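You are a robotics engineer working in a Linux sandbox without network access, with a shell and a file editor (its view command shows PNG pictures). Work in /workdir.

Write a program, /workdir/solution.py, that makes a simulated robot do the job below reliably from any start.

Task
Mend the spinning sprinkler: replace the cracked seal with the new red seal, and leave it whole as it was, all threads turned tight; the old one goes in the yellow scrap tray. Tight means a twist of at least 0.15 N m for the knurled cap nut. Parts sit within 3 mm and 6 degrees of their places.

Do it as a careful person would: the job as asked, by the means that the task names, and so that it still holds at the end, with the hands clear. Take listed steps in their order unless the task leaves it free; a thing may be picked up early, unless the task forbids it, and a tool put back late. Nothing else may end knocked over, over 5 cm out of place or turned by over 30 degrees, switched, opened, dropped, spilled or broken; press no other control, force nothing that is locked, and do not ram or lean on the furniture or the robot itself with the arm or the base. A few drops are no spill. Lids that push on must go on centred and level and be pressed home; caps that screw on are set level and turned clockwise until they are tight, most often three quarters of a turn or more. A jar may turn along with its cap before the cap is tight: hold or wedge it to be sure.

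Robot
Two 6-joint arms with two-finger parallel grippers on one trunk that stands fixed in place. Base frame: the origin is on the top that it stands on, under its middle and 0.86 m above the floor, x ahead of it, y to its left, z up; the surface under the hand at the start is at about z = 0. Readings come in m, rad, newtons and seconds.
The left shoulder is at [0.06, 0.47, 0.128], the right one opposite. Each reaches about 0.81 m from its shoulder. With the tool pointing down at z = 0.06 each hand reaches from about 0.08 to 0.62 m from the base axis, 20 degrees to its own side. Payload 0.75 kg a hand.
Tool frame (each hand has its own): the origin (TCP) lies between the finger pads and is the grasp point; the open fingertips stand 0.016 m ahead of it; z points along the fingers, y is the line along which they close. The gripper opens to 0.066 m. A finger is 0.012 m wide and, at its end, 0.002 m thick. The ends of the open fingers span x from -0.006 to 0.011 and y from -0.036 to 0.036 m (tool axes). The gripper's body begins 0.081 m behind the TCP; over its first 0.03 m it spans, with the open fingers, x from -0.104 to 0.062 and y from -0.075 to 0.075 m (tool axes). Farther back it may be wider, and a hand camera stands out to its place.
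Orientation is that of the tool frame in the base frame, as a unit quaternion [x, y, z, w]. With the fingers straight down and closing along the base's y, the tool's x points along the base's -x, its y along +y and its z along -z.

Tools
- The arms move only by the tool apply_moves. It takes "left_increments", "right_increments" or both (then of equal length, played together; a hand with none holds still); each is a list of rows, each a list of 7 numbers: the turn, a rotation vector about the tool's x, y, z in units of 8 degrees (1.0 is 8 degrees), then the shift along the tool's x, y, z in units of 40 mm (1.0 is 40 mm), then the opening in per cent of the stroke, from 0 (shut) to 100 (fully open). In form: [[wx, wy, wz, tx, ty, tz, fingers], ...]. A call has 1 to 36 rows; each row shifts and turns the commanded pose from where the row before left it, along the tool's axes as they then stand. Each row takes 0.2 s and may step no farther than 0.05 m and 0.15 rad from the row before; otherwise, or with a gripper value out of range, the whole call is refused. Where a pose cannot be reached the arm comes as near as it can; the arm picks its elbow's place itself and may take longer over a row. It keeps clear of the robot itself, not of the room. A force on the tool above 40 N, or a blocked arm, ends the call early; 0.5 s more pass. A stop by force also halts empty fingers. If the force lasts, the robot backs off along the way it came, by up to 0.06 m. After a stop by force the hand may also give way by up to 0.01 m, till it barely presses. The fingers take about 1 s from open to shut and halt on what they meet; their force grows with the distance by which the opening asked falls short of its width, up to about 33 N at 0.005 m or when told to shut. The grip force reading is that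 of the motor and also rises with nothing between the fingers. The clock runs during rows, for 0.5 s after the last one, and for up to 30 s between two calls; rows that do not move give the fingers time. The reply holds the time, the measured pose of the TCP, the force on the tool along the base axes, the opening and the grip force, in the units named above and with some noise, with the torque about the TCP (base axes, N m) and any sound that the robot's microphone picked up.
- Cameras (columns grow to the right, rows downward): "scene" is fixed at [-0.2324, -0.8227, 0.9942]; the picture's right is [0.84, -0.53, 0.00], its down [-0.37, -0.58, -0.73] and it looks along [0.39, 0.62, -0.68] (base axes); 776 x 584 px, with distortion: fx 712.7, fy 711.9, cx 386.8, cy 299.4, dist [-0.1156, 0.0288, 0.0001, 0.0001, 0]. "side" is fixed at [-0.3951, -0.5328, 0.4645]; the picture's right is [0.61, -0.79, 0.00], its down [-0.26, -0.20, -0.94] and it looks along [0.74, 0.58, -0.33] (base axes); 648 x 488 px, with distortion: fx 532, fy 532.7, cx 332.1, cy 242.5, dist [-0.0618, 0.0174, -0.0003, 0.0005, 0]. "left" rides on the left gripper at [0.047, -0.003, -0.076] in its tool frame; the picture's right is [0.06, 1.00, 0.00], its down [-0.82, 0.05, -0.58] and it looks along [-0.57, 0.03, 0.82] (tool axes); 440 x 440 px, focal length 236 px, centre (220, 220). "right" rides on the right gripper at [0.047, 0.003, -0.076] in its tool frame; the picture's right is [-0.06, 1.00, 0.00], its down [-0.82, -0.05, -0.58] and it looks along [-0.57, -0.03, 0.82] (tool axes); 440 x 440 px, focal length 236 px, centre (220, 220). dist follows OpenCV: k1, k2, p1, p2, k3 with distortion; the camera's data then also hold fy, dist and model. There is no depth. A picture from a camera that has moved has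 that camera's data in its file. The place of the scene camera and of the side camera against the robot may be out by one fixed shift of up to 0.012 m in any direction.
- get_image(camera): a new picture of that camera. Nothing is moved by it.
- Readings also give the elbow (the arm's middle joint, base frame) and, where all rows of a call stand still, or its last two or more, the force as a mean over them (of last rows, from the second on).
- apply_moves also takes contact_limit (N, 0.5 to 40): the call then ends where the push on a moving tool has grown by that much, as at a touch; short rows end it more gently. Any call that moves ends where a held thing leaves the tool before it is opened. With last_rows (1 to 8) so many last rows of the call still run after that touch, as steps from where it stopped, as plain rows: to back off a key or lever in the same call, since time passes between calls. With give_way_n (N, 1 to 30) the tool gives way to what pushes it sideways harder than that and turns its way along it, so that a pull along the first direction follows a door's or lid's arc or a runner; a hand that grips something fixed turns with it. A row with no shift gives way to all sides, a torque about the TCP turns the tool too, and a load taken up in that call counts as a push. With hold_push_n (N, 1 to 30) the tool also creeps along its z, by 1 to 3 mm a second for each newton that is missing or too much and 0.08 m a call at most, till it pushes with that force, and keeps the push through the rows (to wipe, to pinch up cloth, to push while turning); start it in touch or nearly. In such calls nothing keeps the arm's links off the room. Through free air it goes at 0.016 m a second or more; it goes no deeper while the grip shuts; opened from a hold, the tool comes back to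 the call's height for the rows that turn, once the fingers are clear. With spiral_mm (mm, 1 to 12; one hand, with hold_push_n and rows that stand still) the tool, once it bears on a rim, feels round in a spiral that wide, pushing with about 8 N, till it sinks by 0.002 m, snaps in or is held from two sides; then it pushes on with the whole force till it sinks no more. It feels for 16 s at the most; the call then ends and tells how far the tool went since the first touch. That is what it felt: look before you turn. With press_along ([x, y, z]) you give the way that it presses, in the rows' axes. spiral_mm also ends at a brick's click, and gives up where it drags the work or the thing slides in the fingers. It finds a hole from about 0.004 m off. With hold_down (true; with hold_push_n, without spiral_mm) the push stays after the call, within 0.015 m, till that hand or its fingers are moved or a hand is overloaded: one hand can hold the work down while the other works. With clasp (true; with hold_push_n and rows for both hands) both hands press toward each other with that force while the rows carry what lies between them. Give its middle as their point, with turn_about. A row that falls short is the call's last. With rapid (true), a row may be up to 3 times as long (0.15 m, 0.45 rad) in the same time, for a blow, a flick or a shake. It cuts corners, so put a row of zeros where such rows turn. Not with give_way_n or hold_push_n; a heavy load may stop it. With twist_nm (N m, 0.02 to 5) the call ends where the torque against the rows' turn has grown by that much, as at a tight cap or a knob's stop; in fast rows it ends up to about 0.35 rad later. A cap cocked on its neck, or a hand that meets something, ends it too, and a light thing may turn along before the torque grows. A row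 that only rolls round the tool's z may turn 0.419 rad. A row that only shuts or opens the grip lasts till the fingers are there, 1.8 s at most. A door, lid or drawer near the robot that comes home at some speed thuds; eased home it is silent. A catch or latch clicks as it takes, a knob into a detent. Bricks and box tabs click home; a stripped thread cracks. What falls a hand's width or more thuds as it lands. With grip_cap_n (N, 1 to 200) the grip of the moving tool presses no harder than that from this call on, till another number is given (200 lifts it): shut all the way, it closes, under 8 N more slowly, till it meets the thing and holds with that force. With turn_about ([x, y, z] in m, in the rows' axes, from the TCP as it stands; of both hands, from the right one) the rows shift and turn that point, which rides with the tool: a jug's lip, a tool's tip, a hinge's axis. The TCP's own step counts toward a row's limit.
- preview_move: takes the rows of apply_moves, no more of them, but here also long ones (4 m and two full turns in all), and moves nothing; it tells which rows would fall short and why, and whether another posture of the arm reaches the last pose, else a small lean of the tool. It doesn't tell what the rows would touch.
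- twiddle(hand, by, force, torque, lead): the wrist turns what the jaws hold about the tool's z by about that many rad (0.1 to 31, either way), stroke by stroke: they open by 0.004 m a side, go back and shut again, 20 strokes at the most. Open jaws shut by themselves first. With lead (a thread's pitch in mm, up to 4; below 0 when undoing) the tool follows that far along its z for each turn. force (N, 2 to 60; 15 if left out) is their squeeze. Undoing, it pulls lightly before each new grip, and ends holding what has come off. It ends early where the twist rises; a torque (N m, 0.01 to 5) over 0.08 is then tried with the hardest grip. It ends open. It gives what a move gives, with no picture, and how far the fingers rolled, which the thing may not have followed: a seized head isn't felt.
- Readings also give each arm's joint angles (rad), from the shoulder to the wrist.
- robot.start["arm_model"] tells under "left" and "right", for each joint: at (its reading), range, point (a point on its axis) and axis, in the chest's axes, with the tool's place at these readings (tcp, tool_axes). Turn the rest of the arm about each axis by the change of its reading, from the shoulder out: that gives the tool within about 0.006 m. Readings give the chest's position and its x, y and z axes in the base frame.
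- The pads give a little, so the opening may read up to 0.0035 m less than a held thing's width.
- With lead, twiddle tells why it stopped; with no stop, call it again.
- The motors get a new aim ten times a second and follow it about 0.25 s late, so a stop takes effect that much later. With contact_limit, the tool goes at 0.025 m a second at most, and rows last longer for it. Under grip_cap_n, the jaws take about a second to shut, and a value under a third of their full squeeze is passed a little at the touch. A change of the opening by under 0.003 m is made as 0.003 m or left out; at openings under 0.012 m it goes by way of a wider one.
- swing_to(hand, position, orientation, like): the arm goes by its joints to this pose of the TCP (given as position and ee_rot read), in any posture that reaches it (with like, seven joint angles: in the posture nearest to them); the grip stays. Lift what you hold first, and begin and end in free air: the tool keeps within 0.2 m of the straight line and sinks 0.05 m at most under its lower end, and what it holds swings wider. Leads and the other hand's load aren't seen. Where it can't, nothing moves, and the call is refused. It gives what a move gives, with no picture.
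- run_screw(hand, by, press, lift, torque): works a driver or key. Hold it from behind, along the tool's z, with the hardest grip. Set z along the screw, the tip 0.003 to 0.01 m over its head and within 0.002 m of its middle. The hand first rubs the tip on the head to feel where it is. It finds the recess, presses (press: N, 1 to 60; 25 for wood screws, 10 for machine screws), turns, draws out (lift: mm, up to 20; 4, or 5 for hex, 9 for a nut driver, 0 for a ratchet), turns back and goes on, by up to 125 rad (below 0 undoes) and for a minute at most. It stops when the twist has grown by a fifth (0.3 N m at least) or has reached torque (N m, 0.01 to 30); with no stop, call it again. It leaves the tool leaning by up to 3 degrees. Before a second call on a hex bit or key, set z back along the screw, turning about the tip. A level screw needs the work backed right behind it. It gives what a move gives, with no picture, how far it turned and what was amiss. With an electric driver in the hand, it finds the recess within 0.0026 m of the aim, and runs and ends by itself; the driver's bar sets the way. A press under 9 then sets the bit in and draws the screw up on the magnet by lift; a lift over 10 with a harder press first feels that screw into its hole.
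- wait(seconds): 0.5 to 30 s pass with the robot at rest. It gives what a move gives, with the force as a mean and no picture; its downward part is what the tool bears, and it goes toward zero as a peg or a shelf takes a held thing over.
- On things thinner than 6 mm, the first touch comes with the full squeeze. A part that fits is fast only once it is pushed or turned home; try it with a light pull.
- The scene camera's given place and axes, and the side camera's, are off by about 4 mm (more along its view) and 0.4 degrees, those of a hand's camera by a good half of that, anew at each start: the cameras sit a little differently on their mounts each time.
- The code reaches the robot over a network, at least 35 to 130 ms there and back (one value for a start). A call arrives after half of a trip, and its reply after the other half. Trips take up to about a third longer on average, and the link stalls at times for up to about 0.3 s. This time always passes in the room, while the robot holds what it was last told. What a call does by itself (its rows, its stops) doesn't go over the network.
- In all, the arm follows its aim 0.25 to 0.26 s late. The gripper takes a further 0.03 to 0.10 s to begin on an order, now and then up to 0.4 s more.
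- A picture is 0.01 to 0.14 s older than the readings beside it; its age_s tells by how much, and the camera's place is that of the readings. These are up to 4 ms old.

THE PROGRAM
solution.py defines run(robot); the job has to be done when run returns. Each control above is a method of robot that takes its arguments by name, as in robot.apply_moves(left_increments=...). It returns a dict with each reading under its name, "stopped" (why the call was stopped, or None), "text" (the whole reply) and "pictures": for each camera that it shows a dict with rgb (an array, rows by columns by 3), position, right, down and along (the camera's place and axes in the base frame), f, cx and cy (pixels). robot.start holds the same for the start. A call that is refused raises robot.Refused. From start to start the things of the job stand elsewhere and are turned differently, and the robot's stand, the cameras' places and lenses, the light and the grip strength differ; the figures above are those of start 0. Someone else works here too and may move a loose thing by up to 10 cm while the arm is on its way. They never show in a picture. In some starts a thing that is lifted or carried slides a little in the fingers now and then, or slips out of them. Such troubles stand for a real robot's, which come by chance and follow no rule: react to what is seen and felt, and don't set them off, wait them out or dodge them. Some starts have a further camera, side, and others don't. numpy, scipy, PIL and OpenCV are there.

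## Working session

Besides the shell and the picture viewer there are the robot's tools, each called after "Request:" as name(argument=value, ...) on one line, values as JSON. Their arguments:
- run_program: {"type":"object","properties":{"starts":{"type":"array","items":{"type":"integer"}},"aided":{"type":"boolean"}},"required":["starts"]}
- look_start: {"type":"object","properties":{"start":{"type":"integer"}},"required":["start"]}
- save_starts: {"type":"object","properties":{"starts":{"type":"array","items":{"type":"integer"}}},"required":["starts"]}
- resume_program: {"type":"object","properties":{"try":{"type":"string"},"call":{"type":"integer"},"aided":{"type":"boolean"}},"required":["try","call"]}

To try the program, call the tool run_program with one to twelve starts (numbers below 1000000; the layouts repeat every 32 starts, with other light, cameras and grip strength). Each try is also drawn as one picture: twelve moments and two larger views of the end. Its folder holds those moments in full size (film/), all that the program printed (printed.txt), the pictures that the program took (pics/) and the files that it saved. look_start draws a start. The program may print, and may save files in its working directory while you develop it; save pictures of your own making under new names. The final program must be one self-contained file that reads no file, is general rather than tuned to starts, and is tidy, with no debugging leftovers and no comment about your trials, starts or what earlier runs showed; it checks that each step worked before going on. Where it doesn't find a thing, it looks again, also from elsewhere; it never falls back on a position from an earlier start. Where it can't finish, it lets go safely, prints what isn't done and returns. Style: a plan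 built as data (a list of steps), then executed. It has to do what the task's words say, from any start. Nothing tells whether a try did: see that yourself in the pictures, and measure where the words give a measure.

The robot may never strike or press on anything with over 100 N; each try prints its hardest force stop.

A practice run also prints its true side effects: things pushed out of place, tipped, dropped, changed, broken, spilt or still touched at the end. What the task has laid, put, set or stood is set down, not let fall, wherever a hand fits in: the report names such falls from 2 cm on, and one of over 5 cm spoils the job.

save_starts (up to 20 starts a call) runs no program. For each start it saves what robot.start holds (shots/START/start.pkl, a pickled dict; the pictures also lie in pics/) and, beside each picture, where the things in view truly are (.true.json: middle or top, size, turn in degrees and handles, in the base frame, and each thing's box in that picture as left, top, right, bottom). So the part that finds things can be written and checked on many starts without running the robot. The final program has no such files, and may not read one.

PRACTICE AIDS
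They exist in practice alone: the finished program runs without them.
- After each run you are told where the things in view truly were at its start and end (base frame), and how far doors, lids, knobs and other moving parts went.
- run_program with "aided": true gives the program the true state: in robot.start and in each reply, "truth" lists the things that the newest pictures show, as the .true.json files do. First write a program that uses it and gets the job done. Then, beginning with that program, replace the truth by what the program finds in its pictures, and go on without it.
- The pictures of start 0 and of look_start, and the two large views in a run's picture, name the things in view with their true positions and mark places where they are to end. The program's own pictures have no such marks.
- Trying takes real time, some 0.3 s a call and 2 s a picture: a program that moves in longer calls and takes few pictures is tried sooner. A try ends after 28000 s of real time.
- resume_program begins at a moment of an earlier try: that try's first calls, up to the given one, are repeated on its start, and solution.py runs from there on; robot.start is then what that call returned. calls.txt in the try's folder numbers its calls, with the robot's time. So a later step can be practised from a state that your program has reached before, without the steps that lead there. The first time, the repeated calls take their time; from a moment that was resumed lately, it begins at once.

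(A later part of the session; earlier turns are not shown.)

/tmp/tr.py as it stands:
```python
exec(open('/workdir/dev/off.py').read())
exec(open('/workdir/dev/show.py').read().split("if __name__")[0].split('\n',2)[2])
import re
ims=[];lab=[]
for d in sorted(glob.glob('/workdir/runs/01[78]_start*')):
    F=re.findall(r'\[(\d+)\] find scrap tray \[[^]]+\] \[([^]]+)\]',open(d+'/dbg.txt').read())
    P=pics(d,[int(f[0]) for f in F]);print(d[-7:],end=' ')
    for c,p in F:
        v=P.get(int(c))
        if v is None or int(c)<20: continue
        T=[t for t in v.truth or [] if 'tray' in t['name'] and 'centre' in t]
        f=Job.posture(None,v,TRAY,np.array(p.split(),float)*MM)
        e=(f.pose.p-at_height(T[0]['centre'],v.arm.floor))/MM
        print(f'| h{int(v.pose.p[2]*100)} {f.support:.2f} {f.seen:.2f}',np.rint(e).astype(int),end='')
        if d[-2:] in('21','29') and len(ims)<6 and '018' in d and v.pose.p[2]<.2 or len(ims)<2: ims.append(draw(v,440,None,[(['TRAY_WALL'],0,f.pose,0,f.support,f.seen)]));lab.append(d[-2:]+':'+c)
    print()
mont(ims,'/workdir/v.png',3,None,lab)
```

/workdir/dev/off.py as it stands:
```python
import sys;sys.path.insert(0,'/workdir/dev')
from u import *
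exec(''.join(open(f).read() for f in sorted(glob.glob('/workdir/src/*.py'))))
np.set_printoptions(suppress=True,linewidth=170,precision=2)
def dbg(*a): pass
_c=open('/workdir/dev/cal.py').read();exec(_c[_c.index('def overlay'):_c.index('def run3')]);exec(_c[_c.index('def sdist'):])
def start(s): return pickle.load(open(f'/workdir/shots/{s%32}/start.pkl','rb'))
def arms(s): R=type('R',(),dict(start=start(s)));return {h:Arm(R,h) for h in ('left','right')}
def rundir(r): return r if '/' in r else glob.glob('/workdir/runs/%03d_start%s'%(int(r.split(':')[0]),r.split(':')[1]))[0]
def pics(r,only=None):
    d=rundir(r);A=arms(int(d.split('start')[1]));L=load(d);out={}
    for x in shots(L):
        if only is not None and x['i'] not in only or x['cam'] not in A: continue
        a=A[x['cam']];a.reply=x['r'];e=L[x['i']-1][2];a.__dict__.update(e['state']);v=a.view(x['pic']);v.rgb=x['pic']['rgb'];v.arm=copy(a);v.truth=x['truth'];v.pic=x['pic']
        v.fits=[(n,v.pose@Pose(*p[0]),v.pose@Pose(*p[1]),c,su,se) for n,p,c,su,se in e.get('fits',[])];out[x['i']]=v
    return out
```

```bash
cd /workdir && cat src/b_vision.py src/c_parts.py
```

```text
# -------------------------------------------------------------------- vision

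# A tint weighs a pixel's shares of red, green and blue, and its brightness.
GREEN = (-1, 1, 0, 0)
RED = (0.6, -0.9, 0.3, 0)
YELLOW = (0.25, 0.75, -1, 0)
GOLD = (0.5, 0, -0.5, 0.02)
COPPER = (1, -0.5, -0.5, 0.005)
DARK = (0, 0, 0, -0.03)
PLAIN = (0, 0, 0, 0)

Fit = namedtuple("Fit", "pose support seen")


def sample(image, pixels, outside=0):
    """Image values at an (n, m, 2) array of pixel positions."""
    return cv2.remap(image, pixels.astype(np.float32), None, cv2.INTER_LINEAR,
                     borderValue=outside)


def paint(mask, corners, margin=2):
    polygon = [np.rint(corners).astype(np.int32)]
    cv2.fillPoly(mask, polygon, 1)
    cv2.polylines(mask, polygon, True, 1, 2 * margin)


class View:
    """A picture, the poses of its camera and tool, and a mask of what is in the way."""

    def __init__(self, picture, pose, tool):
        self.picture, self.pose, self.tool = picture, pose, tool
        self.focal = picture["f"]
        self.centre = np.array([picture["cx"], picture["cy"]]) - 0.5
        rgb = cv2.GaussianBlur(np.asarray(picture["rgb"], np.float32), (0, 0), 0.7)
        self.root = np.sqrt(rgb)
        self.shares = np.dstack([rgb / (rgb.sum(2, keepdims=True) + 20), self.root.mean(2)])
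        self.hidden = np.ones(rgb.shape[:2], np.uint8)
        self.hidden[3:-3, 3:-3] = 0

    def project(self, points):
        local = (points - self.pose.p) @ self.pose.R
        return local[..., :2] / np.maximum(local[..., 2:], 0.005) * self.focal + self.centre

    def behind(self, pieces, pose):
        """The same view with what these pieces cover masked out."""
        view = copy(self)
        view.hidden = self.hidden.copy()
        for piece in pieces:
            piece.cover(view.hidden, view, pose)
        return view

    def tinted(self, tint):
        return self.shares @ np.float32(tint)

    def hue(self, piece, pose):
        """By how much red outweighs green, and green blue, inside a piece's outline."""
        inside = 0.7 * piece.points + 0.3 * piece.points.mean(0)
        shares = sample(self.shares, self.project(pose.apply(inside))[None])[0]
        return -np.diff(np.median(shares[:, :3], 0))

    def edge_strength(self, pixels, normals, tints, width=1.0):
        """How sharply each tint ends along each normal, at (n, m, 2) pixels."""
        inner, outer = pixels - width * normals[:, None], pixels + width * normals[:, None]
        change = sample(self.shares, inner) - sample(self.shares, outer)
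        contrast = length(sample(self.root, inner) - sample(self.root, outer))
        return np.maximum(contrast / 3 + (change * tints[:, None]).sum(2) / 0.06, 0)


class Solid:
    """A convex piece of a thing, given by points on its surface."""

    def __init__(self, tint, points, weight=1.0, opaque=True):
        self.tint, self.points, self.weight, self.opaque = tint, points, weight, opaque

    def corners(self, view, pose):
        pixels = view.project(pose.apply(self.points))
        order = cv2.convexHull(pixels.astype(np.float32), returnPoints=False).ravel()
        order = np.r_[order, order[0]]
        return self.points[order], pixels[order]

    def outline(self, view, pose):
        """Points round the outline, and the direction in which it runs there."""
        points, pixels = self.corners(view, pose)
        way = np.r_[0, np.cumsum(length(np.diff(pixels, axis=0)))]
        stops = np.linspace(0, way[-1], int(np.clip(way[-1] / 3, 20, 80)), endpoint=False)
        before, here, after = (
            np.column_stack([np.interp((stops + shift) % way[-1], way, c) for c in points.T])
            for shift in (-1.5, 0, 1.5))
        return here, unit(after - before)

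    def cover(self, mask, view, pose):
        if self.opaque:
            paint(mask, self.corners(view, pose)[1])


class Hoop:
    """A ring of thin tube round a thing's axis (mm)."""

    def __init__(self, tint, height, radius, tube, weight=1.0):
        self.tint, self.tube, self.weight = tint, tube * MM, weight
        spokes = level(np.linspace(0, 2 * np.pi, 60, endpoint=False))
        self.points = (spokes * radius + UP * height) * MM
        self.along = np.cross(UP, spokes)

    def outline(self, view, pose):
        sight = self.points - pose.inverse().apply(view.pose.p)
        side = unit(np.cross(self.along, sight)) * self.tube
        return (np.vstack([self.points + side, self.points - side]),
                np.vstack([self.along, -self.along]))

    def cover(self, mask, view, pose):
        one, other = np.split(view.project(pose.apply(self.outline(view, pose)[0])), 2)
        paint(mask, np.vstack([one, one[:1], other, other[:1]]))


class Finger:
    """One finger as its hand's camera sees it, in the tool frame."""

    tint, weight = DARK, 1.0
    CORNERS = np.array([[13.76, 16.95, -14.18], [7.38, 1.13, 19.1],
                        [-1.86, 0.17, 16.57], [-20.86, 5.27, -38.05]]) * MM

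    def __init__(self, side, opening):
        self.side = side
        self.points = (self.CORNERS + (0, opening / 2, 0)) * (1, side, 1)

    def outline(self, view, pose):
        stops = np.r_[np.linspace(0.25, 0.92, 16), 1.3, 1.5, 1.7, np.linspace(2.06, 2.99, 20)]
        along = np.diff(self.points, axis=0)[stops.astype(int)]
        return self.points[stops.astype(int)] + along * (stops % 1)[:, None], -self.side * unit(along)

    def cover(self, mask, view, pose):
        pixels = view.project(pose.apply(self.points))
        far, low = view.centre[0] + self.side * mask.shape[1], mask.shape[0]
        paint(mask, np.vstack([pixels, (pixels[3, 0], low), (far, low), (far, pixels[0, 1])]))


def lathe(tint, *profile, **options):
    """A round Solid from (height, radius) pairs in mm."""
    spokes = level(np.linspace(0, 2 * np.pi, 72, endpoint=False))
    return Solid(tint, np.vstack([spokes * r + UP * z for z, r in profile]) * MM, **options)


def box(tint, side, height, rounding):
    """A square Solid with rounded corners (mm)."""
    spokes = level((np.arange(24) + 0.5) * 15 * DEG)
    rim = np.sign(spokes) * (side / 2 - rounding) + spokes * rounding
    return Solid(tint, np.vstack([rim, rim + UP * height]) * MM)


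def raised(piece, height):
    piece = copy(piece)
    piece.points = piece.points + UP * height
    return piece


class Edges:
    """The visible outline of a shape, whose pieces are listed nearest first."""

    def __init__(self, view, shape, pose):
        mask = view.hidden.copy()
        rows, total = [], 0
        for index, piece in enumerate(shape):
            points, along = piece.outline(view, pose)
            free = sample(mask, view.project(pose.apply(points))[None], 1)[0] == 0
            extras = np.tile([*piece.tint, piece.weight, index], (len(points), 1))
            rows.append(np.hstack([points, along, extras])[free])
            total += len(points)
            piece.cover(mask, view, pose)
        rows = np.vstack(rows)
        self.view, self.seen = view, len(rows) / total
        self.points, self.tints = rows[:, :3], rows[:, 6:10]
        self.weights, self.piece = rows[:, 10], rows[:, 11]
        self.pixels = view.project(pose.apply(self.points))
        ahead = view.project(pose.apply(self.points + rows[:, 3:6] * 1e-4))
        self.normals = unit(ahead - self.pixels)[:, ::-1] * (1, -1)
        self.motion = np.stack([view.project(pose.nudged(step).apply(self.points)) - self.pixels
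                                for step in np.eye(6) * 1e-5], 1) / 1e-5

    def votes(self, steps, width):
        """How well the picture agrees with the outline after each small step."""
        pixels = self.pixels[:, None] + steps @ self.motion
        strength = self.view.edge_strength(pixels, self.normals, self.tints, width)
        return (strength / (strength + 1.5)).mean(0)

    def offsets(self, reach):
        """How far out each point's edge is seen (pixels), and how clearly (0 to 1)."""
        way = np.arange(-reach - 0.5, reach + 0.6, 0.5)
        pixels = self.pixels[:, None] + way[:, None] * self.normals[:, None]
        strength = self.view.edge_strength(pixels, self.normals, self.tints)
        before, here, after = strength[:, :-2], strength[:, 1:-1], strength[:, 2:]
        clear = here ** 2 / (here ** 2 + 1) * (here >= before) * (here >= after)
        best = (clear * np.exp(-0.5 * (way[1:-1] / reach) ** 2)).argmax(1)
        a, b, c, clear = (x[np.arange(len(best)), best] for x in (before, here, after, clear))
        fine = np.clip(0.25 * (a - c) / np.minimum(a - 2 * b + c, -1e-6), -0.25, 0.25)
        return way[best + 1] + fine, clear


def leeway(shift, tilt=0.0, along=(0, 0, 0), spin=0.0):
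    """Covariance of a pose from its likely errors in mm and degrees."""
    sizes = np.r_[np.ones(3) * shift * MM, np.ones(2) * tilt * DEG, spin * DEG]
    along = np.r_[along, 0, 0, 0] * MM
    return np.diag(np.maximum(sizes, 1e-6) ** 2) + np.outer(along, along)


def seek(view, shape, pose, cov):
    """The pose within the leeway whose outline the picture supports best."""
    random = np.random.default_rng(0)
    steps = np.zeros((1, 6))
    edges = Edges(view, shape, pose)
    if len(edges.points) < 8:
        return pose
    for count, scale, width in ((2000, 1.0, 2.5), (800, 0.25, 1.5), (400, 0.08, 1.0)):
        noise = random.standard_normal((count, 6)) @ np.linalg.cholesky(cov).T
        steps = np.vstack([steps, steps[np.arange(count) % len(steps)] + scale * noise])
        unlikely = (steps @ np.linalg.inv(cov) * steps).sum(1)
        steps = steps[np.argsort(0.003 * unlikely - edges.votes(steps, width))[:12]]
    return pose.nudged(steps[0])


def fit(view, shape, expected, cov, start=None):
    """Lay a shape's outline on the picture's edges, within the leeway cov."""
    pose, prior = start or expected, np.linalg.inv(cov)
    for reach in (5, 3, 2, 2):
        edges = Edges(view, shape, pose)
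        if len(edges.points) < 8:
            return Fit(expected, 0.0, 0.0)
        offsets, clear = edges.offsets(reach)
        slope = (edges.motion * edges.normals[:, None]).sum(2)
        step, pull = np.zeros(6), prior @ pose.step_to(expected)
        for scale in np.array([0.8, 0.5, 0.3, 0.25, 0.25]) * reach:
            weights = edges.weights * clear / (1 + ((offsets - slope @ step) / scale) ** 2) ** 2
            step = np.linalg.solve(prior + slope.T @ (slope * weights[:, None]),
                                   pull + slope.T @ (weights * offsets))
        pose = pose.nudged(step)
    agrees = (np.abs(offsets - slope @ step) < 0.9) & (clear > 0.25)
    return Fit(pose, agrees.mean(), edges.seen)


def match(view, shape, expected, cov):
    return fit(view, shape, expected, cov, seek(view, shape, expected, cov))


def best_of(fits):
    return max(fits, key=lambda found: found.support, default=None)


def floor_grid(centre, span, cell):
    """Points on a level square round a centre."""
    way = np.arange(-span, span + cell / 2, cell)
    x, y = np.meshgrid(way, way, indexing="ij")
    return centre + np.dstack([x, y, 0 * x])


# A patch is how a thing looks from far above: a disc or ring (mm) of some tint.
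Patch = namedtuple("Patch", "tint faint full height inner outer")


def spot(view, patch, centre, span, count=3):
    """The likeliest places of a patch round a centre, as (score, place) pairs."""
    height, inner, outer = np.array(patch[3:]) * MM
    cell = np.clip((outer - inner) / 8, 1.5 * MM, 4 * MM)
    fringe = np.clip((outer - inner) / 2, 5 * MM, 15 * MM)
    grid = floor_grid(centre + UP * height, span + outer, cell)
    pixels = view.project(grid)
    free = 1 - sample(view.hidden, pixels, 1).astype(np.float32)
    tinted = sample(view.tinted(patch.tint), pixels)
    if inner:
        tinted = cv2.morphologyEx(tinted, cv2.MORPH_TOPHAT, np.ones((7, 7), np.uint8))
    tinted = np.clip((tinted - patch.faint) / (patch.full - patch.faint), 0, 1) * free
    radius = length(floor_grid(np.zeros(3), np.ceil((outer + fringe) / cell) * cell, cell))
    body = (radius >= inner) & (radius <= outer)
    around = (radius >= inner - fringe) & (radius <= outer + fringe) & ~body

    def mean_over(area):
        kernel = np.float32(area / area.sum())
        seen = cv2.filter2D(free, -1, kernel, borderType=cv2.BORDER_CONSTANT)
        return cv2.filter2D(tinted, -1, kernel, borderType=cv2.BORDER_CONSTANT) / (0.3 + 0.7 * seen)

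    score = (mean_over(body) - mean_over(around)) * (apart(grid, centre) <= span)
    found = []
    for _ in range(count):
        best = np.unravel_index(score.argmax(), score.shape)
        if score[best] > 0.12:
            found.append((score[best], grid[best] - UP * height))
        score[apart(grid, grid[best]) < outer] = 0
    return found


def bare_table(view, grid):
    """Which points of a grid the view shows free of anything big and pale."""
    pixels = view.project(grid)
    pale = np.uint8(view.root.min(2) > np.sqrt(135))
    pale = cv2.morphologyEx(pale | view.hidden, cv2.MORPH_CLOSE, np.ones((9, 9), np.uint8))
    _, regions, sizes, _ = cv2.connectedComponentsWithStats(1 - pale)
    bare = np.uint8((sizes[regions, cv2.CC_STAT_AREA] > 12000) & (regions > 0))
    return (sample(bare, pixels) > 0) & (apart(grid, view.pose.p) < 0.6)


# --------------------------------------------------------- the things' shapes

class Thing:
    """Something to be found.  A part's frame is at the middle of its underside.

    room: the radius that it takes up on the table.
    seat: the height of its underside when it is on the sprinkler.
    hold: how far above its underside the tool grips it.
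    hues: the least and the most that its hue may be.
    """

    def __init__(self, name, patch, room, shape, seat=0.0, hold=0.0, hues=(-1, 1)):
        self.name, self.patch, self.room, self.shape = name, patch, room, shape
        self.seat, self.hold, self.hues = seat, hold, hues

    def has_its_hue(self, view, pose):
        hue = view.hue(self.shape[0], pose)
        return (np.clip(hue, *self.hues) == hue).all()


SEAL_PROFILE = (0, 13.8), (0.3, 14.1), (13.7, 14.1), (14, 13.8)
RED_WALL = lathe(RED, *SEAL_PROFILE)
BLACK_WALL = lathe(DARK, *SEAL_PROFILE)
CAP = lathe(YELLOW, (0, 13.35), (15.3, 13.35), (19.7, 12), (21.8, 10.75), (23.6, 8.8),
            (24.9, 6.2), (25.8, 3.2))
HUB = lathe(YELLOW, (0.25, 12.2), (0.9, 12.85), (50.1, 12.85), (50.75, 12.2))
HUB_BORE = lathe(DARK, (50.75, 5.95))
RING = Hoop(COPPER, 18.4, 65.2, 2.78)
FOOT = lathe(GREEN, (0, 71.7), (8.8, 71.7))
COLLAR = lathe(GOLD, (70, 11.2))
SHAFT = lathe(PLAIN, (83.5, 5.75), (134.9, 5.75), weight=0.5)
BARE_SHAFT = lathe(PLAIN, (70, 5.75), (134.9, 5.75), weight=0.5)
THREAD = lathe(YELLOW, (137, 4.8), (143.65, 4.8), (145.5, 3.97))
TRAY_WALL = box(YELLOW, 108, 28, 7)

NEW_SEAL = Thing("red seal", Patch(RED, 0.06, 0.10, 12, 0, 15), 0.06,
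                 [RED_WALL], seat=0.070, hold=0.021, hues=[(0.09, -1), (1, 0.14)])
OLD_SEAL = Thing("cracked seal", Patch(DARK, -0.33, -0.26, 10, 0, 15), 0.02,
                 [BLACK_WALL], seat=0.070, hold=0.019, hues=[(-1, -1), (0.09, 0.13)])
ROTOR = Thing("rotor", Patch(COPPER, 0.02, 0.05, 18, 62, 68), 0.12,
              [HUB_BORE, HUB, RING], seat=0.084, hold=0.039)
NUT = Thing("cap nut", Patch(YELLOW, 0.09, 0.14, 12, 0, 14), 0.02,
            [CAP], seat=0.136, hold=0.022, hues=[(-0.02, 0.07), (0.14, 1)])
TRAY = Thing("scrap tray", Patch(YELLOW, 0.10, 0.17, 20, 0, 60), 0.08, [TRAY_WALL])
SPRINKLER = Thing("sprinkler", Patch(GREEN, 0.05, 0.10, 5, 0, 72), 0.12, [FOOT])

SEATED_RING = raised(RING, ROTOR.seat)
SEATED_HUB = raised(HUB, ROTOR.seat)
SEATED_OLD = raised(BLACK_WALL, OLD_SEAL.seat)
SEATED_NEW = raised(RED_WALL, NEW_SEAL.seat)

# What shows of the sprinkler, by the topmost part that is on it.
ASSEMBLY = {
    None: [THREAD, BARE_SHAFT, COLLAR, FOOT],
    OLD_SEAL: [THREAD, SHAFT, SEATED_OLD, FOOT],
    NEW_SEAL: [THREAD, SHAFT, SEATED_NEW, FOOT],
    ROTOR: [THREAD, SEATED_HUB, SEATED_RING, FOOT],
    NUT: [SEATED_RING, FOOT],
}

SPINDLE_TOP = 0.146
PITCH = 1.5 * MM / (2 * np.pi)
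THREAD_LENGTH = 9 * MM

# The nut and the seals can roll.  They then lie with their axis this high, and
# are gripped this far from their underside.
AXLE, WAIST = 13.7 * MM, 7.3 * MM


def lying(place, direction):
    """The pose of a part that lies on its side."""
    return Pose(place + UP * AXLE - direction * WAIST, axes_matrix(UP, np.cross(direction, UP), direction))


def is_lying(pose):
    return pose.tilt > 50 * DEG


def place_of(pose):
    """The point of the table under a part."""
    return pose.apply(UP * WAIST) - UP * AXLE if is_lying(pose) else pose.p


def posture(view, thing, place):
    """The fit of a thing that stands at a place, or else leans or lies there."""
    ray = 7 * unit(place - view.pose.p)
    if thing is TRAY:
        poses = [Pose(place, turn(UP * angle * DEG)) for angle in (0, 30, 60)]
        return best_of(match(view, thing.shape, pose, leeway((14, 14, 2), 1, ray @ pose.R, 10))
                       for pose in poses)
    standing = match(view, thing.shape, Pose(place), leeway(3, 1, ray))
    if standing.support > (0.6 if thing is ROTOR else 0.85):
        return standing
    if thing is ROTOR:
        fallen = match(view, thing.shape, Pose(place), leeway(5, 10, ray))
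    else:
        poses = [lying(place, direction) for direction in level(np.arange(12) * 30 * DEG)]
        fallen = best_of(match(view, thing.shape, pose, leeway(3, (12, 0.5), ray @ pose.R))
                         for pose in poses)
    return fallen if fallen.support > standing.support + 0.04 else standing


def spot_cracks(view, centre, span):
    """Where the five pale cracks of the old seal show, if they do."""
    def spokes(image, phase, radius):
        steps = np.rint(radius * level((phase + np.arange(5) * 72) * DEG)[:, :2]).astype(int)
        return [np.roll(image, -step, (0, 1)) for step in steps]
    grid = floor_grid(centre, span + 0.015, MM)
    pixels = view.project(grid + UP * 0.015)
    lines = cv2.morphologyEx(sample(view.shares[..., 3], pixels), cv2.MORPH_TOPHAT, np.ones((5, 5)))
    wide = cv2.dilate(lines, np.ones((3, 3))) * (sample(view.hidden, pixels, 1) == 0)
    score = np.max([np.min(spokes(wide, phase, 8.5) + spokes(wide, phase, 12), 0)
                    - 1.5 * np.mean(spokes(lines, phase + 36, 10.5), 0) for phase in range(0, 72, 6)], 0)
    score = cv2.GaussianBlur(score - lines, (0, 0), 0.8)
    dbg('  cracks', score.max(), grid.reshape(-1, 3)[score.argmax()] / MM)
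    return grid.reshape(-1, 3)[score.argmax()] if score.max() > 0.65 else None


def rotor_bearing(view, pose):
    """Which way one of the rotor's three copper arms points."""
    angles = np.arange(720) * DEG / 2
    radius, height = np.linspace((22, 10.9), (58, 16.5), 16).T[..., None, None]
    middle, across = radius * level(angles) + height * UP, level(angles + np.pi / 2)
    pose, image = Pose(pose.p, swing(UP, pose.axis)), view.tinted(COPPER)
    lines = [view.project(pose.apply((middle + k * across) * MM)) for k in (-5, -2.2, 2.2, 5)]
    a, b, c, d = (sample(image, line) for line in lines)
    free = sum(sample(view.hidden, line, 1) for line in lines) == 0
    score = (np.clip(np.minimum(b - a, c - d), 0, 0.15) * free).reshape(-1, 240).sum(0)
    return angles[sum(np.roll(score, k) * (7 - abs(k)) for k in range(-6, 7)).argmax()]
```

```bash
cd /workdir && ls runs/020_start28; cat runs/020_start28/printed.txt | cut -c1-200; grep -n "=====\|stance\|TEXT\|>>" runs/020_start28/dbg.txt | tail -60 | cut -c1-220
```

```text
calls.txt
dbg.txt
film
film.png
log.pkl
pics
printed.txt
solution.py
screw the cap nut tight: the right arm was stopped: stopped in row 4 (right hand): the force on the tool passed its limit at 40 N (the readings are from after the stop); the commanded pose is now the 
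screw the cap nut tight: the right arm was stopped: stopped in row 2 (right hand): the force on the tool passed its limit at 40 N (the readings are from after the stop); the commanded pose is now the 
screw the cap nut tight: the right arm was stopped: stopped in row 3 (right hand): the force on the tool passed its limit at 40 N (the readings are from after the stop); the commanded pose is now the 
screw the cap nut tight: the fingers missed the cap nut
screw the cap nut tight: row 1 steps farther than a row can; nothing moved
screw the cap nut tight: row 1 steps farther than a row can; nothing moved
take the hands away: row 1 steps farther than a row can; nothing moved
take the hands away: row 1 steps farther than a row can; nothing moved
take the hands away: row 3 steps farther than a row can; nothing moved
take the hands away: row 1 steps farther than a row can; nothing moved
take the hands away: row 1 steps farther than a row can; nothing moved
take the hands away: row 1 steps farther than a row can; nothing moved
Not done: screw the cap nut tight; look the sprinkler over; undo test
355:[407] TEXT ['stops so far: 3, the hardest at 40 N']
356:[408] TEXT ['stops so far: 3, the hardest at 40 N']
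357:[409] TEXT ['stops so far: 3, the hardest at 40 N']
358:[410] TEXT ['stops so far: 3, the hardest at 40 N']
359:[411] TEXT ['stops so far: 3, the hardest at 40 N']
360:[412] TEXT ['stops so far: 3, the hardest at 40 N']
362:[413] TEXT ['stops so far: 3, the hardest at 40 N']
364:[414] TEXT ['stops so far: 3, the hardest at 40 N']
368:[416] TEXT ['stops so far: 3, the hardest at 40 N']
369:[417] TEXT ['stops so far: 3, the hardest at 40 N']
370:[418] TEXT ['stops so far: 3, the hardest at 40 N']
371:[419] TEXT ['stops so far: 3, the hardest at 40 N']
372:[420] TEXT ['stops so far: 3, the hardest at 40 N']
373:[421] TEXT ['stops so far: 3, the hardest at 40 N']
374:[422] TEXT ['stops so far: 3, the hardest at 40 N']
377:[424] TEXT ['stops so far: 3, the hardest at 40 N']
378:[425] TEXT ['stops so far: 3, the hardest at 40 N']
379:[426] TEXT ['stops so far: 3, the hardest at 40 N']
382:[428] TEXT ['stops so far: 3, the hardest at 40 N']
383:[429] TEXT ['stops so far: 3, the hardest at 40 N']
384:[430] TEXT ['stops so far: 3, the hardest at 40 N']
385:[431] TEXT ['stops so far: 3, the hardest at 40 N']
386:[432] TEXT ['stops so far: 3, the hardest at 40 N']
387:[433] TEXT ['stops so far: 3, the hardest at 40 N']
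388:[434] TEXT ['stops so far: 3, the hardest at 40 N']
390:[434] >> screw the cap nut tight: the fingers missed the cap nut
391:[434] ===== screw the cap nut tight 624.0
392:[435] TEXT ['stops so far: 3, the hardest at 40 N']
393:[436] TEXT ['stops so far: 3, the hardest at 40 N']
394:[437] TEXT ['stops so far: 3, the hardest at 40 N']
395:[437] >> screw the cap nut tight: row 1 steps farther than a row can; nothing moved
396:[437] ===== screw the cap nut tight 628.0
397:[438] TEXT ['stops so far: 3, the hardest at 40 N']
398:[439] TEXT ['stops so far: 3, the hardest at 40 N']
399:[439] >> screw the cap nut tight: row 1 steps farther than a row can; nothing moved
400:[439] ===== take the hands away 630.2
401:[440] TEXT ['stops so far: 3, the hardest at 40 N']
402:[441] TEXT ['stops so far: 3, the hardest at 40 N']
403:[441] >> take the hands away: row 1 steps farther than a row can; nothing moved
404:[441] ===== take the hands away 632.4
405:[442] TEXT ['stops so far: 3, the hardest at 40 N']
406:[443] TEXT ['stops so far: 3, the hardest at 40 N']
407:[443] >> take the hands away: row 1 steps farther than a row can; nothing moved
408:[443] ===== take the hands away 634.5
409:[444] TEXT ['stops so far: 3, the hardest at 40 N']
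410:[445] TEXT ['stops so far: 3, the hardest at 40 N']
411:[445] >> take the hands away: row 3 steps farther than a row can; nothing moved
412:[445] ===== take the hands away 636.6
413:[446] TEXT ['stops so far: 3, the hardest at 40 N']
414:[447] TEXT ['stops so far: 3, the hardest at 40 N']
415:[447] >> take the hands away: row 1 steps farther than a row can; nothing moved
416:[447] ===== take the hands away 638.9
417:[448] TEXT ['stops so far: 3, the hardest at 40 N']
418:[449] TEXT ['stops so far: 3, the hardest at 40 N']
419:[449] >> take the hands away: row 1 steps farther than a row can; nothing moved
420:[449] ===== take the hands away 641.1
421:[450] TEXT ['stops so far: 3, the hardest at 40 N']
422:[451] TEXT ['stops so far: 3, the hardest at 40 N']
423:[451] >> take the hands away: row 1 steps farther than a row can; nothing moved
424:[451] >> Not done: screw the cap nut tight; look the sprinkler over; undo test
```

```bash
cd /workdir && grep -v "stops so far\|creep" runs/020_start28/dbg.txt | awk '/===== screw the cap/{f=1} f' | cut -c1-260 | head -80; grep -n "parking\|grip cap\|find cap" runs/020_start28/dbg.txt | cut -c1-200
```

```text
[370] ===== screw the cap nut tight 533.8
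[373]   candidate [ 188.38 -286.15] [0.88 1.  ] [0.04 0.13] 0
[373] find cap nut [0.88] [ 189.11 -286.      0.34] [-0. -0.]
[374] stance [74.  8. nan] 0.035
[377]   candidate [ 185.86 -285.75] [0.94 1.  ] [0.05 0.16] 0
[377] find cap nut [0.94] [ 187.49 -287.53    1.97] [0.19 0.02]
[379]   candidate [ 185.99 -285.53] [0.98 1.  ] [0.06 0.16] 0
[379] find cap nut [0.98] [ 187.01 -287.64    1.19] [0.1 0.2]
[386] grip cap nut 0.0268 33.2
[388] TRUE capnut 184 -280 26 -131 1 |
[388] free [ 2.16  0.07 23.36] [-9.85  0.04] [0.97 0.76]
[388] held cap nut [ 2.14  0.09 22.89] [-7.97  0.  ] [0.98 0.76]
[392] TRUE capnut 326 16 182 162 3 |
[392] free [ 2.41  0.15 22.88] [-10.4   0.1] [0.84 0.76]
[392] held cap nut [ 2.26  0.17 22.54] [-7.97  0.  ] [0.84 0.76]
[392] sight right [322.62  -2.21  20.37] [-2.45 -4.55] [0.79 0.69]
[393] >> screw the cap nut tight: the right arm was stopped: stopped in row 4 (right hand): the force on the tool passed its limit at 40 N (the readings are from after the stop); the commanded pose is now the measured one
[393] ===== screw the cap nut tight 569.7
[394] >> screw the cap nut tight: the right arm was stopped: stopped in row 2 (right hand): the force on the tool passed its limit at 40 N (the readings are from after the stop); the commanded pose is now the measured one
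[394] ===== screw the cap nut tight 571.2
[395] parking rotor [-0.02 -0.22  0.  ] [-0.01  0.04  0.04  0.19  0.17 -0.01  0.08  0.05]
[395] parking cap nut [ 0.19 -0.29  0.  ] [0.03 0.21 0.08 0.1  0.16 0.03 0.09 0.06]
[395] stance [78.  8.] 0.033
[396] >> screw the cap nut tight: the right arm was stopped: stopped in row 3 (right hand): the force on the tool passed its limit at 40 N (the readings are from after the stop); the commanded pose is now the measured one
[396] ===== screw the cap nut tight 575.0
[401] TRUE redsea 317 5 70 -119 0 | capnut 322 12 196 154 81 |
[401] free [ 1.55  0.07 19.59] [-10.76   0.31] [0.71 0.69]
[401] held cap nut [ 1.08  0.1  19.78] [-7.97  0.  ] [0.65 0.71]
[401] sight right [322.99  -1.86  -3.09] [2.41 4.35] [0.73 0.69]
[402]   lined [ 0.85  1.07 -1.65]
[403] TRUE capnut 316 2 155 155 78 |
[403] free [ 2.53  0.33 18.54] [-10.34  -0.06] [0.71 0.69]
[403] held cap nut [ 2.    0.47 18.86] [-7.97  0.  ] [0.65 0.69]
[403] sight right [322.78  -2.88  -3.5 ] [-0.03 -0.03] [0.73 0.57]
[405]   lined [ 1.42 -0.43  1.75]
[406] TRUE capnut 317 1 146 156 77 |
[406] free [ 2.71  0.34 18.27] [-10.06  -0.05] [0.62 0.69]
[406] held cap nut [ 2.02  0.36 18.62] [-7.97  0.  ] [0.6  0.69]
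[406] sight right [322.79  -2.82  -3.2 ] [0.01 0.02] [0.78 0.51]
[412]   lined [-0.31  0.91  1.98]
[414] nut rests 151.88314843484568
[415] TRUE redsea 317 4 70 -119 0 | capnut 315 2 142 156 77 |
[423] TRUE capnut 251 -127 0 122 180 |
[423] sight right [323.73  -2.24  -0.55] [0.17 0.22] [0.85 0.81]
[427] sight right [324.55  -0.95  -0.16] [0.09 0.29] [0.87 0.64]
[427] on spindle cap nut [ 0.03 -0.07  8.8 ] [0.04 0.68]
[434] grip cap nut 0.0 23.5
[434] >> screw the cap nut tight: the fingers missed the cap nut
[434] ===== screw the cap nut tight 624.0
[437] >> screw the cap nut tight: row 1 steps farther than a row can; nothing moved
[437] ===== screw the cap nut tight 628.0
[439] >> screw the cap nut tight: row 1 steps farther than a row can; nothing moved
[439] ===== take the hands away 630.2
[441] >> take the hands away: row 1 steps farther than a row can; nothing moved
[441] ===== take the hands away 632.4
[443] >> take the hands away: row 1 steps farther than a row can; nothing moved
[443] ===== take the hands away 634.5
[445] >> take the hands away: row 3 steps farther than a row can; nothing moved
[445] ===== take the hands away 636.6
[447] >> take the hands away: row 1 steps farther than a row can; nothing moved
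[447] ===== take the hands away 638.9
[449] >> take the hands away: row 1 steps farther than a row can; nothing moved
[449] ===== take the hands away 641.1
[451] >> take the hands away: row 1 steps farther than a row can; nothing moved
[451] >> Not done: screw the cap nut tight; look the sprinkler over; undo test
23:[28] grip cap nut 0.0272 32.8
28:[39] grip cap nut 0.0264 32.9
33:[50] grip cap nut 0.0268 32.9
38:[57] grip cap nut 0.0272 33.2
43:[68] grip cap nut 0.0272 32.9
48:[77] grip cap nut 0.0272 33.2
53:[85] grip cap nut 0.0268 32.8
62:[92] parking rotor [-0.02 -0.22  0.  ] [-0.01  0.04  0.04  0.19  0.17 -0.01  0.16]
63:[92] parking cap nut [ 0.19 -0.29  0.  ] [0.03 0.21 0.08 0.1  0.16 0.03 0.26 0.06]
72:[105] find cap nut [0.98] [ 189.63 -288.4     4.14] [ 0.01 -0.08]
80:[121] parking rotor [-0.02 -0.22  0.  ] [-0.01  0.04  0.04  0.19  0.17 -0.01  0.16  0.08]
302:[373] find cap nut [0.88] [ 189.11 -286.      0.34] [-0. -0.]
305:[377] find cap nut [0.94] [ 187.49 -287.53    1.97] [0.19 0.02]
307:[379] find cap nut [0.98] [ 187.01 -287.64    1.19] [0.1 0.2]
313:[386] grip cap nut 0.0268 33.2
328:[395] parking rotor [-0.02 -0.22  0.  ] [-0.01  0.04  0.04  0.19  0.17 -0.01  0.08  0.05]
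329:[395] parking cap nut [ 0.19 -0.29  0.  ] [0.03 0.21 0.08 0.1  0.16 0.03 0.09 0.06]
389:[434] grip cap nut 0.0 23.5
```

View /workdir/runs/020_start28/film.png

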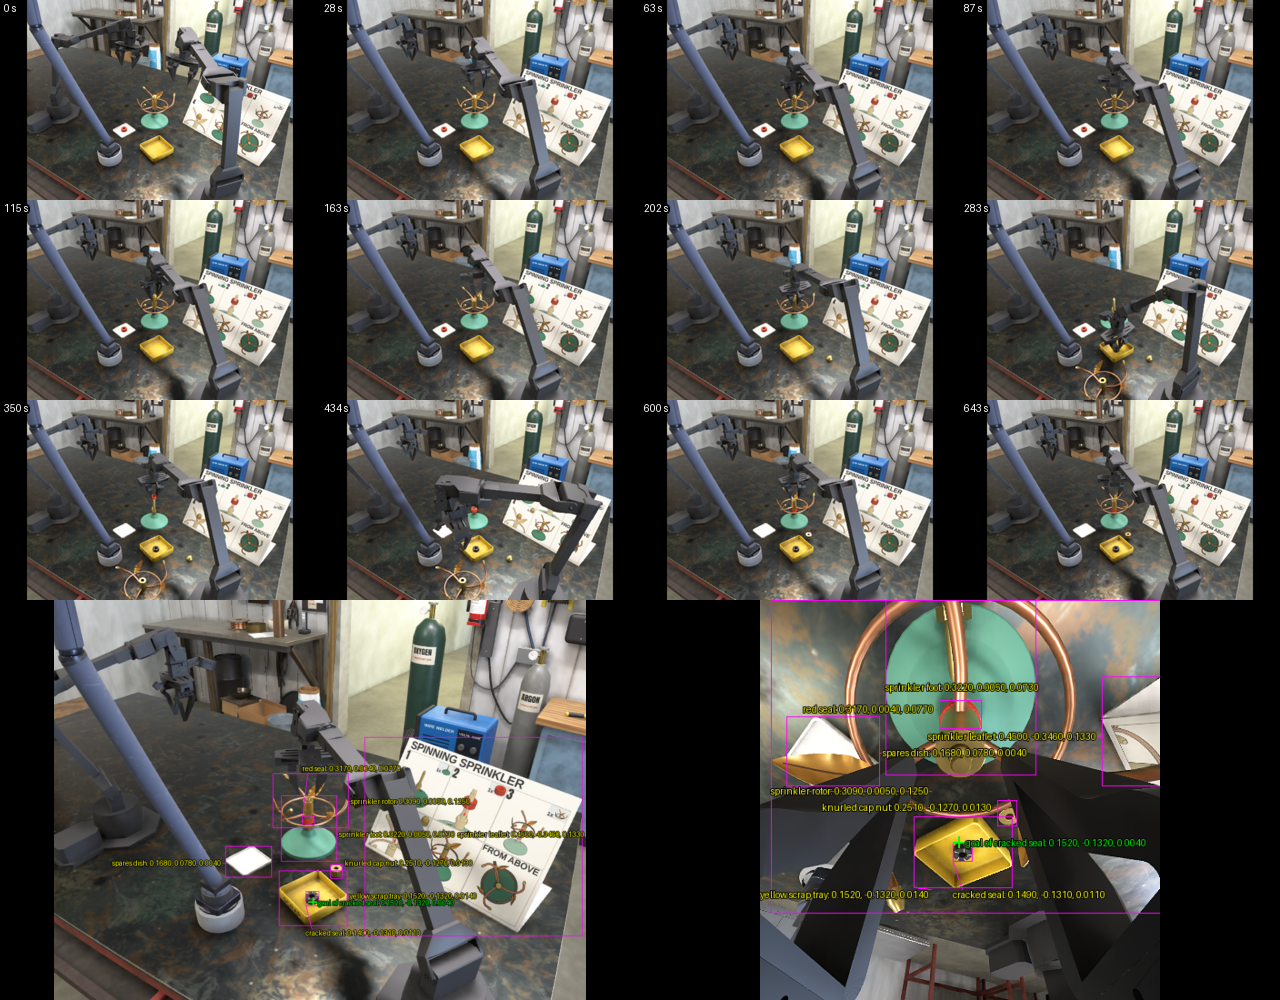

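```bash
cd /workdir && cat dev/tr.py; python3 dev/tr.py 20:28 right 388 402 position,'joint angles',wrist_force; python3 dev/tr.py 20:28 right 424 440 position,'joint angles'; grep "sight" runs/020_start28/dbg.txt | cut -c1-100 | tail -22; python3 dev/show.py 20:28:392,401,423 440 - raw
```

```text
exec(open('/workdir/dev/off.py').read())
L=load(rundir(sys.argv[1]));h=sys.argv[2];names=sys.argv[5].split(',')
for i in range(int(sys.argv[3]),min(int(sys.argv[4]),len(L))+1):
    n,k,r=L[i-1];T=[([round(c*1e3) for c in t['centre'][:2]],round(t['foot_top_z'][0]*1e3),t['yaw'],t['tilt']) for t in r.get('truth') or [] if 'centre' in t and any(x in t['name'] for x in names)]
    if n=='get_image': print(i,'pic',*T)
    else: print(i,np.array(r[h+'_position'])*1e3,r[h+'_width'],r[h+'_grip_force'],r[h+'_wrist_force'],len(k.get(h+'_increments',[])),r['time_s'],*T)
388 pic
389 [ 185.4 -290.1  235.1] 0.0268 33.2 [1.1, 0.9, -8.2] 9 562.2
390 [323.   -3.9 204.7] 0.0268 33.0 [-0.6, -1.9, 0.7] 16 566.0
391 [331.6   9.7 227.2] 0.0268 33.3 [7.3, 13.1, 10.4] 4 567.6
392 pic
393 [328.2   4.2 198.4] 0.0268 32.9 [8.4, 14.5, 8.6] 4 569.7
394 [322.3  -8.9 166.7] 0.0264 32.7 [-14.3, -26.4, -5.5] 2 571.2
395 [322.   -9.3 166.4] 0.026 33.1 [-15.1, -28.1, -5.7] 2 572.2
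396 [316.2 -19.4 147.7] 0.026 33.4 [-17.1, -33.7, -8.1] 8 575.0
397 [316.6 -18.7 150.4] 0.026 33.0 [-2.4, -4.2, -0.9] 2 576.0
398 [282.5 -78.4 257.6] 0.026 33.0 [11.7, 21.0, 8.9] 7 578.1
399 [319.4  -7.3 251.6] 0.026 32.9 [12.4, 22.6, 9.5] 7 580.4
400 [329.7   7.2 221. ] 0.026 32.9 [-9.6, -15.9, -7.1] 5 582.0
401 pic
402 [323.1  -2.3 181. ] 0.026 32.9 [12.7, 21.6, 5.4] 8 584.7
424 [309.6 -27.5 207.9] 0.046 0.1 [1.0, 1.8, 1.4] 4 608.5
425 [317.5 -13.5 173.6] 0.046 0.0 [-9.4, -14.5, -4.7] 5 610.2
426 [318.1 -13.2 172.8] 0.046 0.0 [0.5, 2.5, 4.5] 9 612.6
427 pic
428 [323.9  -0.4 165.8] 0.046 0.1 [9.9, 18.2, 3.6] 14 616.4
429 [324.5  -2.  167.4] 0.046 0.1 [14.1, 24.4, 6.6] 3 617.6
430 [324.   -3.2 166.4] 0.046 0.0 [-8.0, -14.2, -7.0] 5 619.2
431 [324.6  -1.6 171.1] 0.046 0.1 [-12.8, -21.9, -7.9] 3 620.4
432 [324.5  -0.8 168.5] 0.046 0.1 [-4.8, -8.0, -1.1] 2 621.4
433 [323.2  -0.3 165.8] 0.046 0.1 [-9.7, -16.1, -5.1] 2 622.4
434 [323.6  -0.2 163. ] 0.0 23.5 [4.5, 8.9, 6.7] 2 624.0
435 [323.6  -0.3 162.7] 0.0 23.6 [3.7, 8.0, 5.7] 2 625.0
436 [323.6  -0.3 162.5] 0.0 23.1 [3.7, 6.9, 4.3] 2 626.0
437 [323.7   0.1 161.2] 0.038 0.1 [7.4, 12.4, 5.3] 2 628.0
438 [323.7   0.  161. ] 0.038 0.0 [6.1, 12.2, 4.5] 2 629.2
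439 [323.6  -0.1 160.9] 0.038 0.0 [5.6, 11.3, 4.6] 2 630.2
440 [323.9  -0.3 161.1] 0.038 0.1 [-2.9, -8.5, -3.7] 2 631.4
[109] sight right [322.83  -4.67  -4.85] [0.11 0.2 ] [0.82 0.85]
[112] sight right [322.49  -3.7   -3.82] [-0.36 -0.67] [0.81 0.73]
[140] sight right [322.91  -4.94  -0.95] [-0.31 -0.58] [0.77 0.88]
[143] sight right [322.41  -4.78  -2.98] [0.04 0.05] [0.73 0.74]
[201] sight right [323.33  -2.15  -3.42] [0.16 0.37] [0.9 0.7]
[203] sight right [323.16  -2.96  -3.3 ] [0.03 0.11] [0.9  0.64]
[205] sight right [323.39  -2.9   -3.22] [0.01 0.03] [0.94 0.56]
[284] sight right [323.18  -3.17  -2.77] [-0.07 -0.08] [0.86 0.76]
[311] sight right [323.01  -2.12  -3.26] [ 0.06 -0.03] [0.8  0.68]
[313] sight right [322.78  -2.95  -3.56] [-0.07 -0.01] [0.79 0.64]
[315] sight right [323.09  -3.23  -3.61] [-0.01 -0.02] [0.81 0.57]
[347] sight right [323.13  -3.01  -3.84] [-0.02  0.07] [0.75 0.71]
[350] sight right [323.89  -2.08  -0.46] [0.06 0.13] [0.77 0.82]
[353] sight right [324.22  -1.39   0.08] [ 0.01 -0.02] [0.76 0.83]
[356] sight right [322.83  -2.88  -3.69] [ 0.   -0.13] [0.77 0.73]
[370] sight right [323.73  -1.93  -0.21] [-0.03  0.16] [0.76 0.82]
[392] sight right [322.62  -2.21  20.37] [-2.45 -4.55] [0.79 0.69]
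[401] sight right [322.99  -1.86  -3.09] [2.41 4.35] [0.73 0.69]
[403] sight right [322.78  -2.88  -3.5 ] [-0.03 -0.03] [0.73 0.57]
[406] sight right [322.79  -2.82  -3.2 ] [0.01 0.02] [0.78 0.51]
[423] sight right [323.73  -2.24  -0.55] [0.17 0.22] [0.85 0.81]
[427] sight right [324.55  -0.95  -0.16] [0.09 0.29] [0.87 0.64]
```

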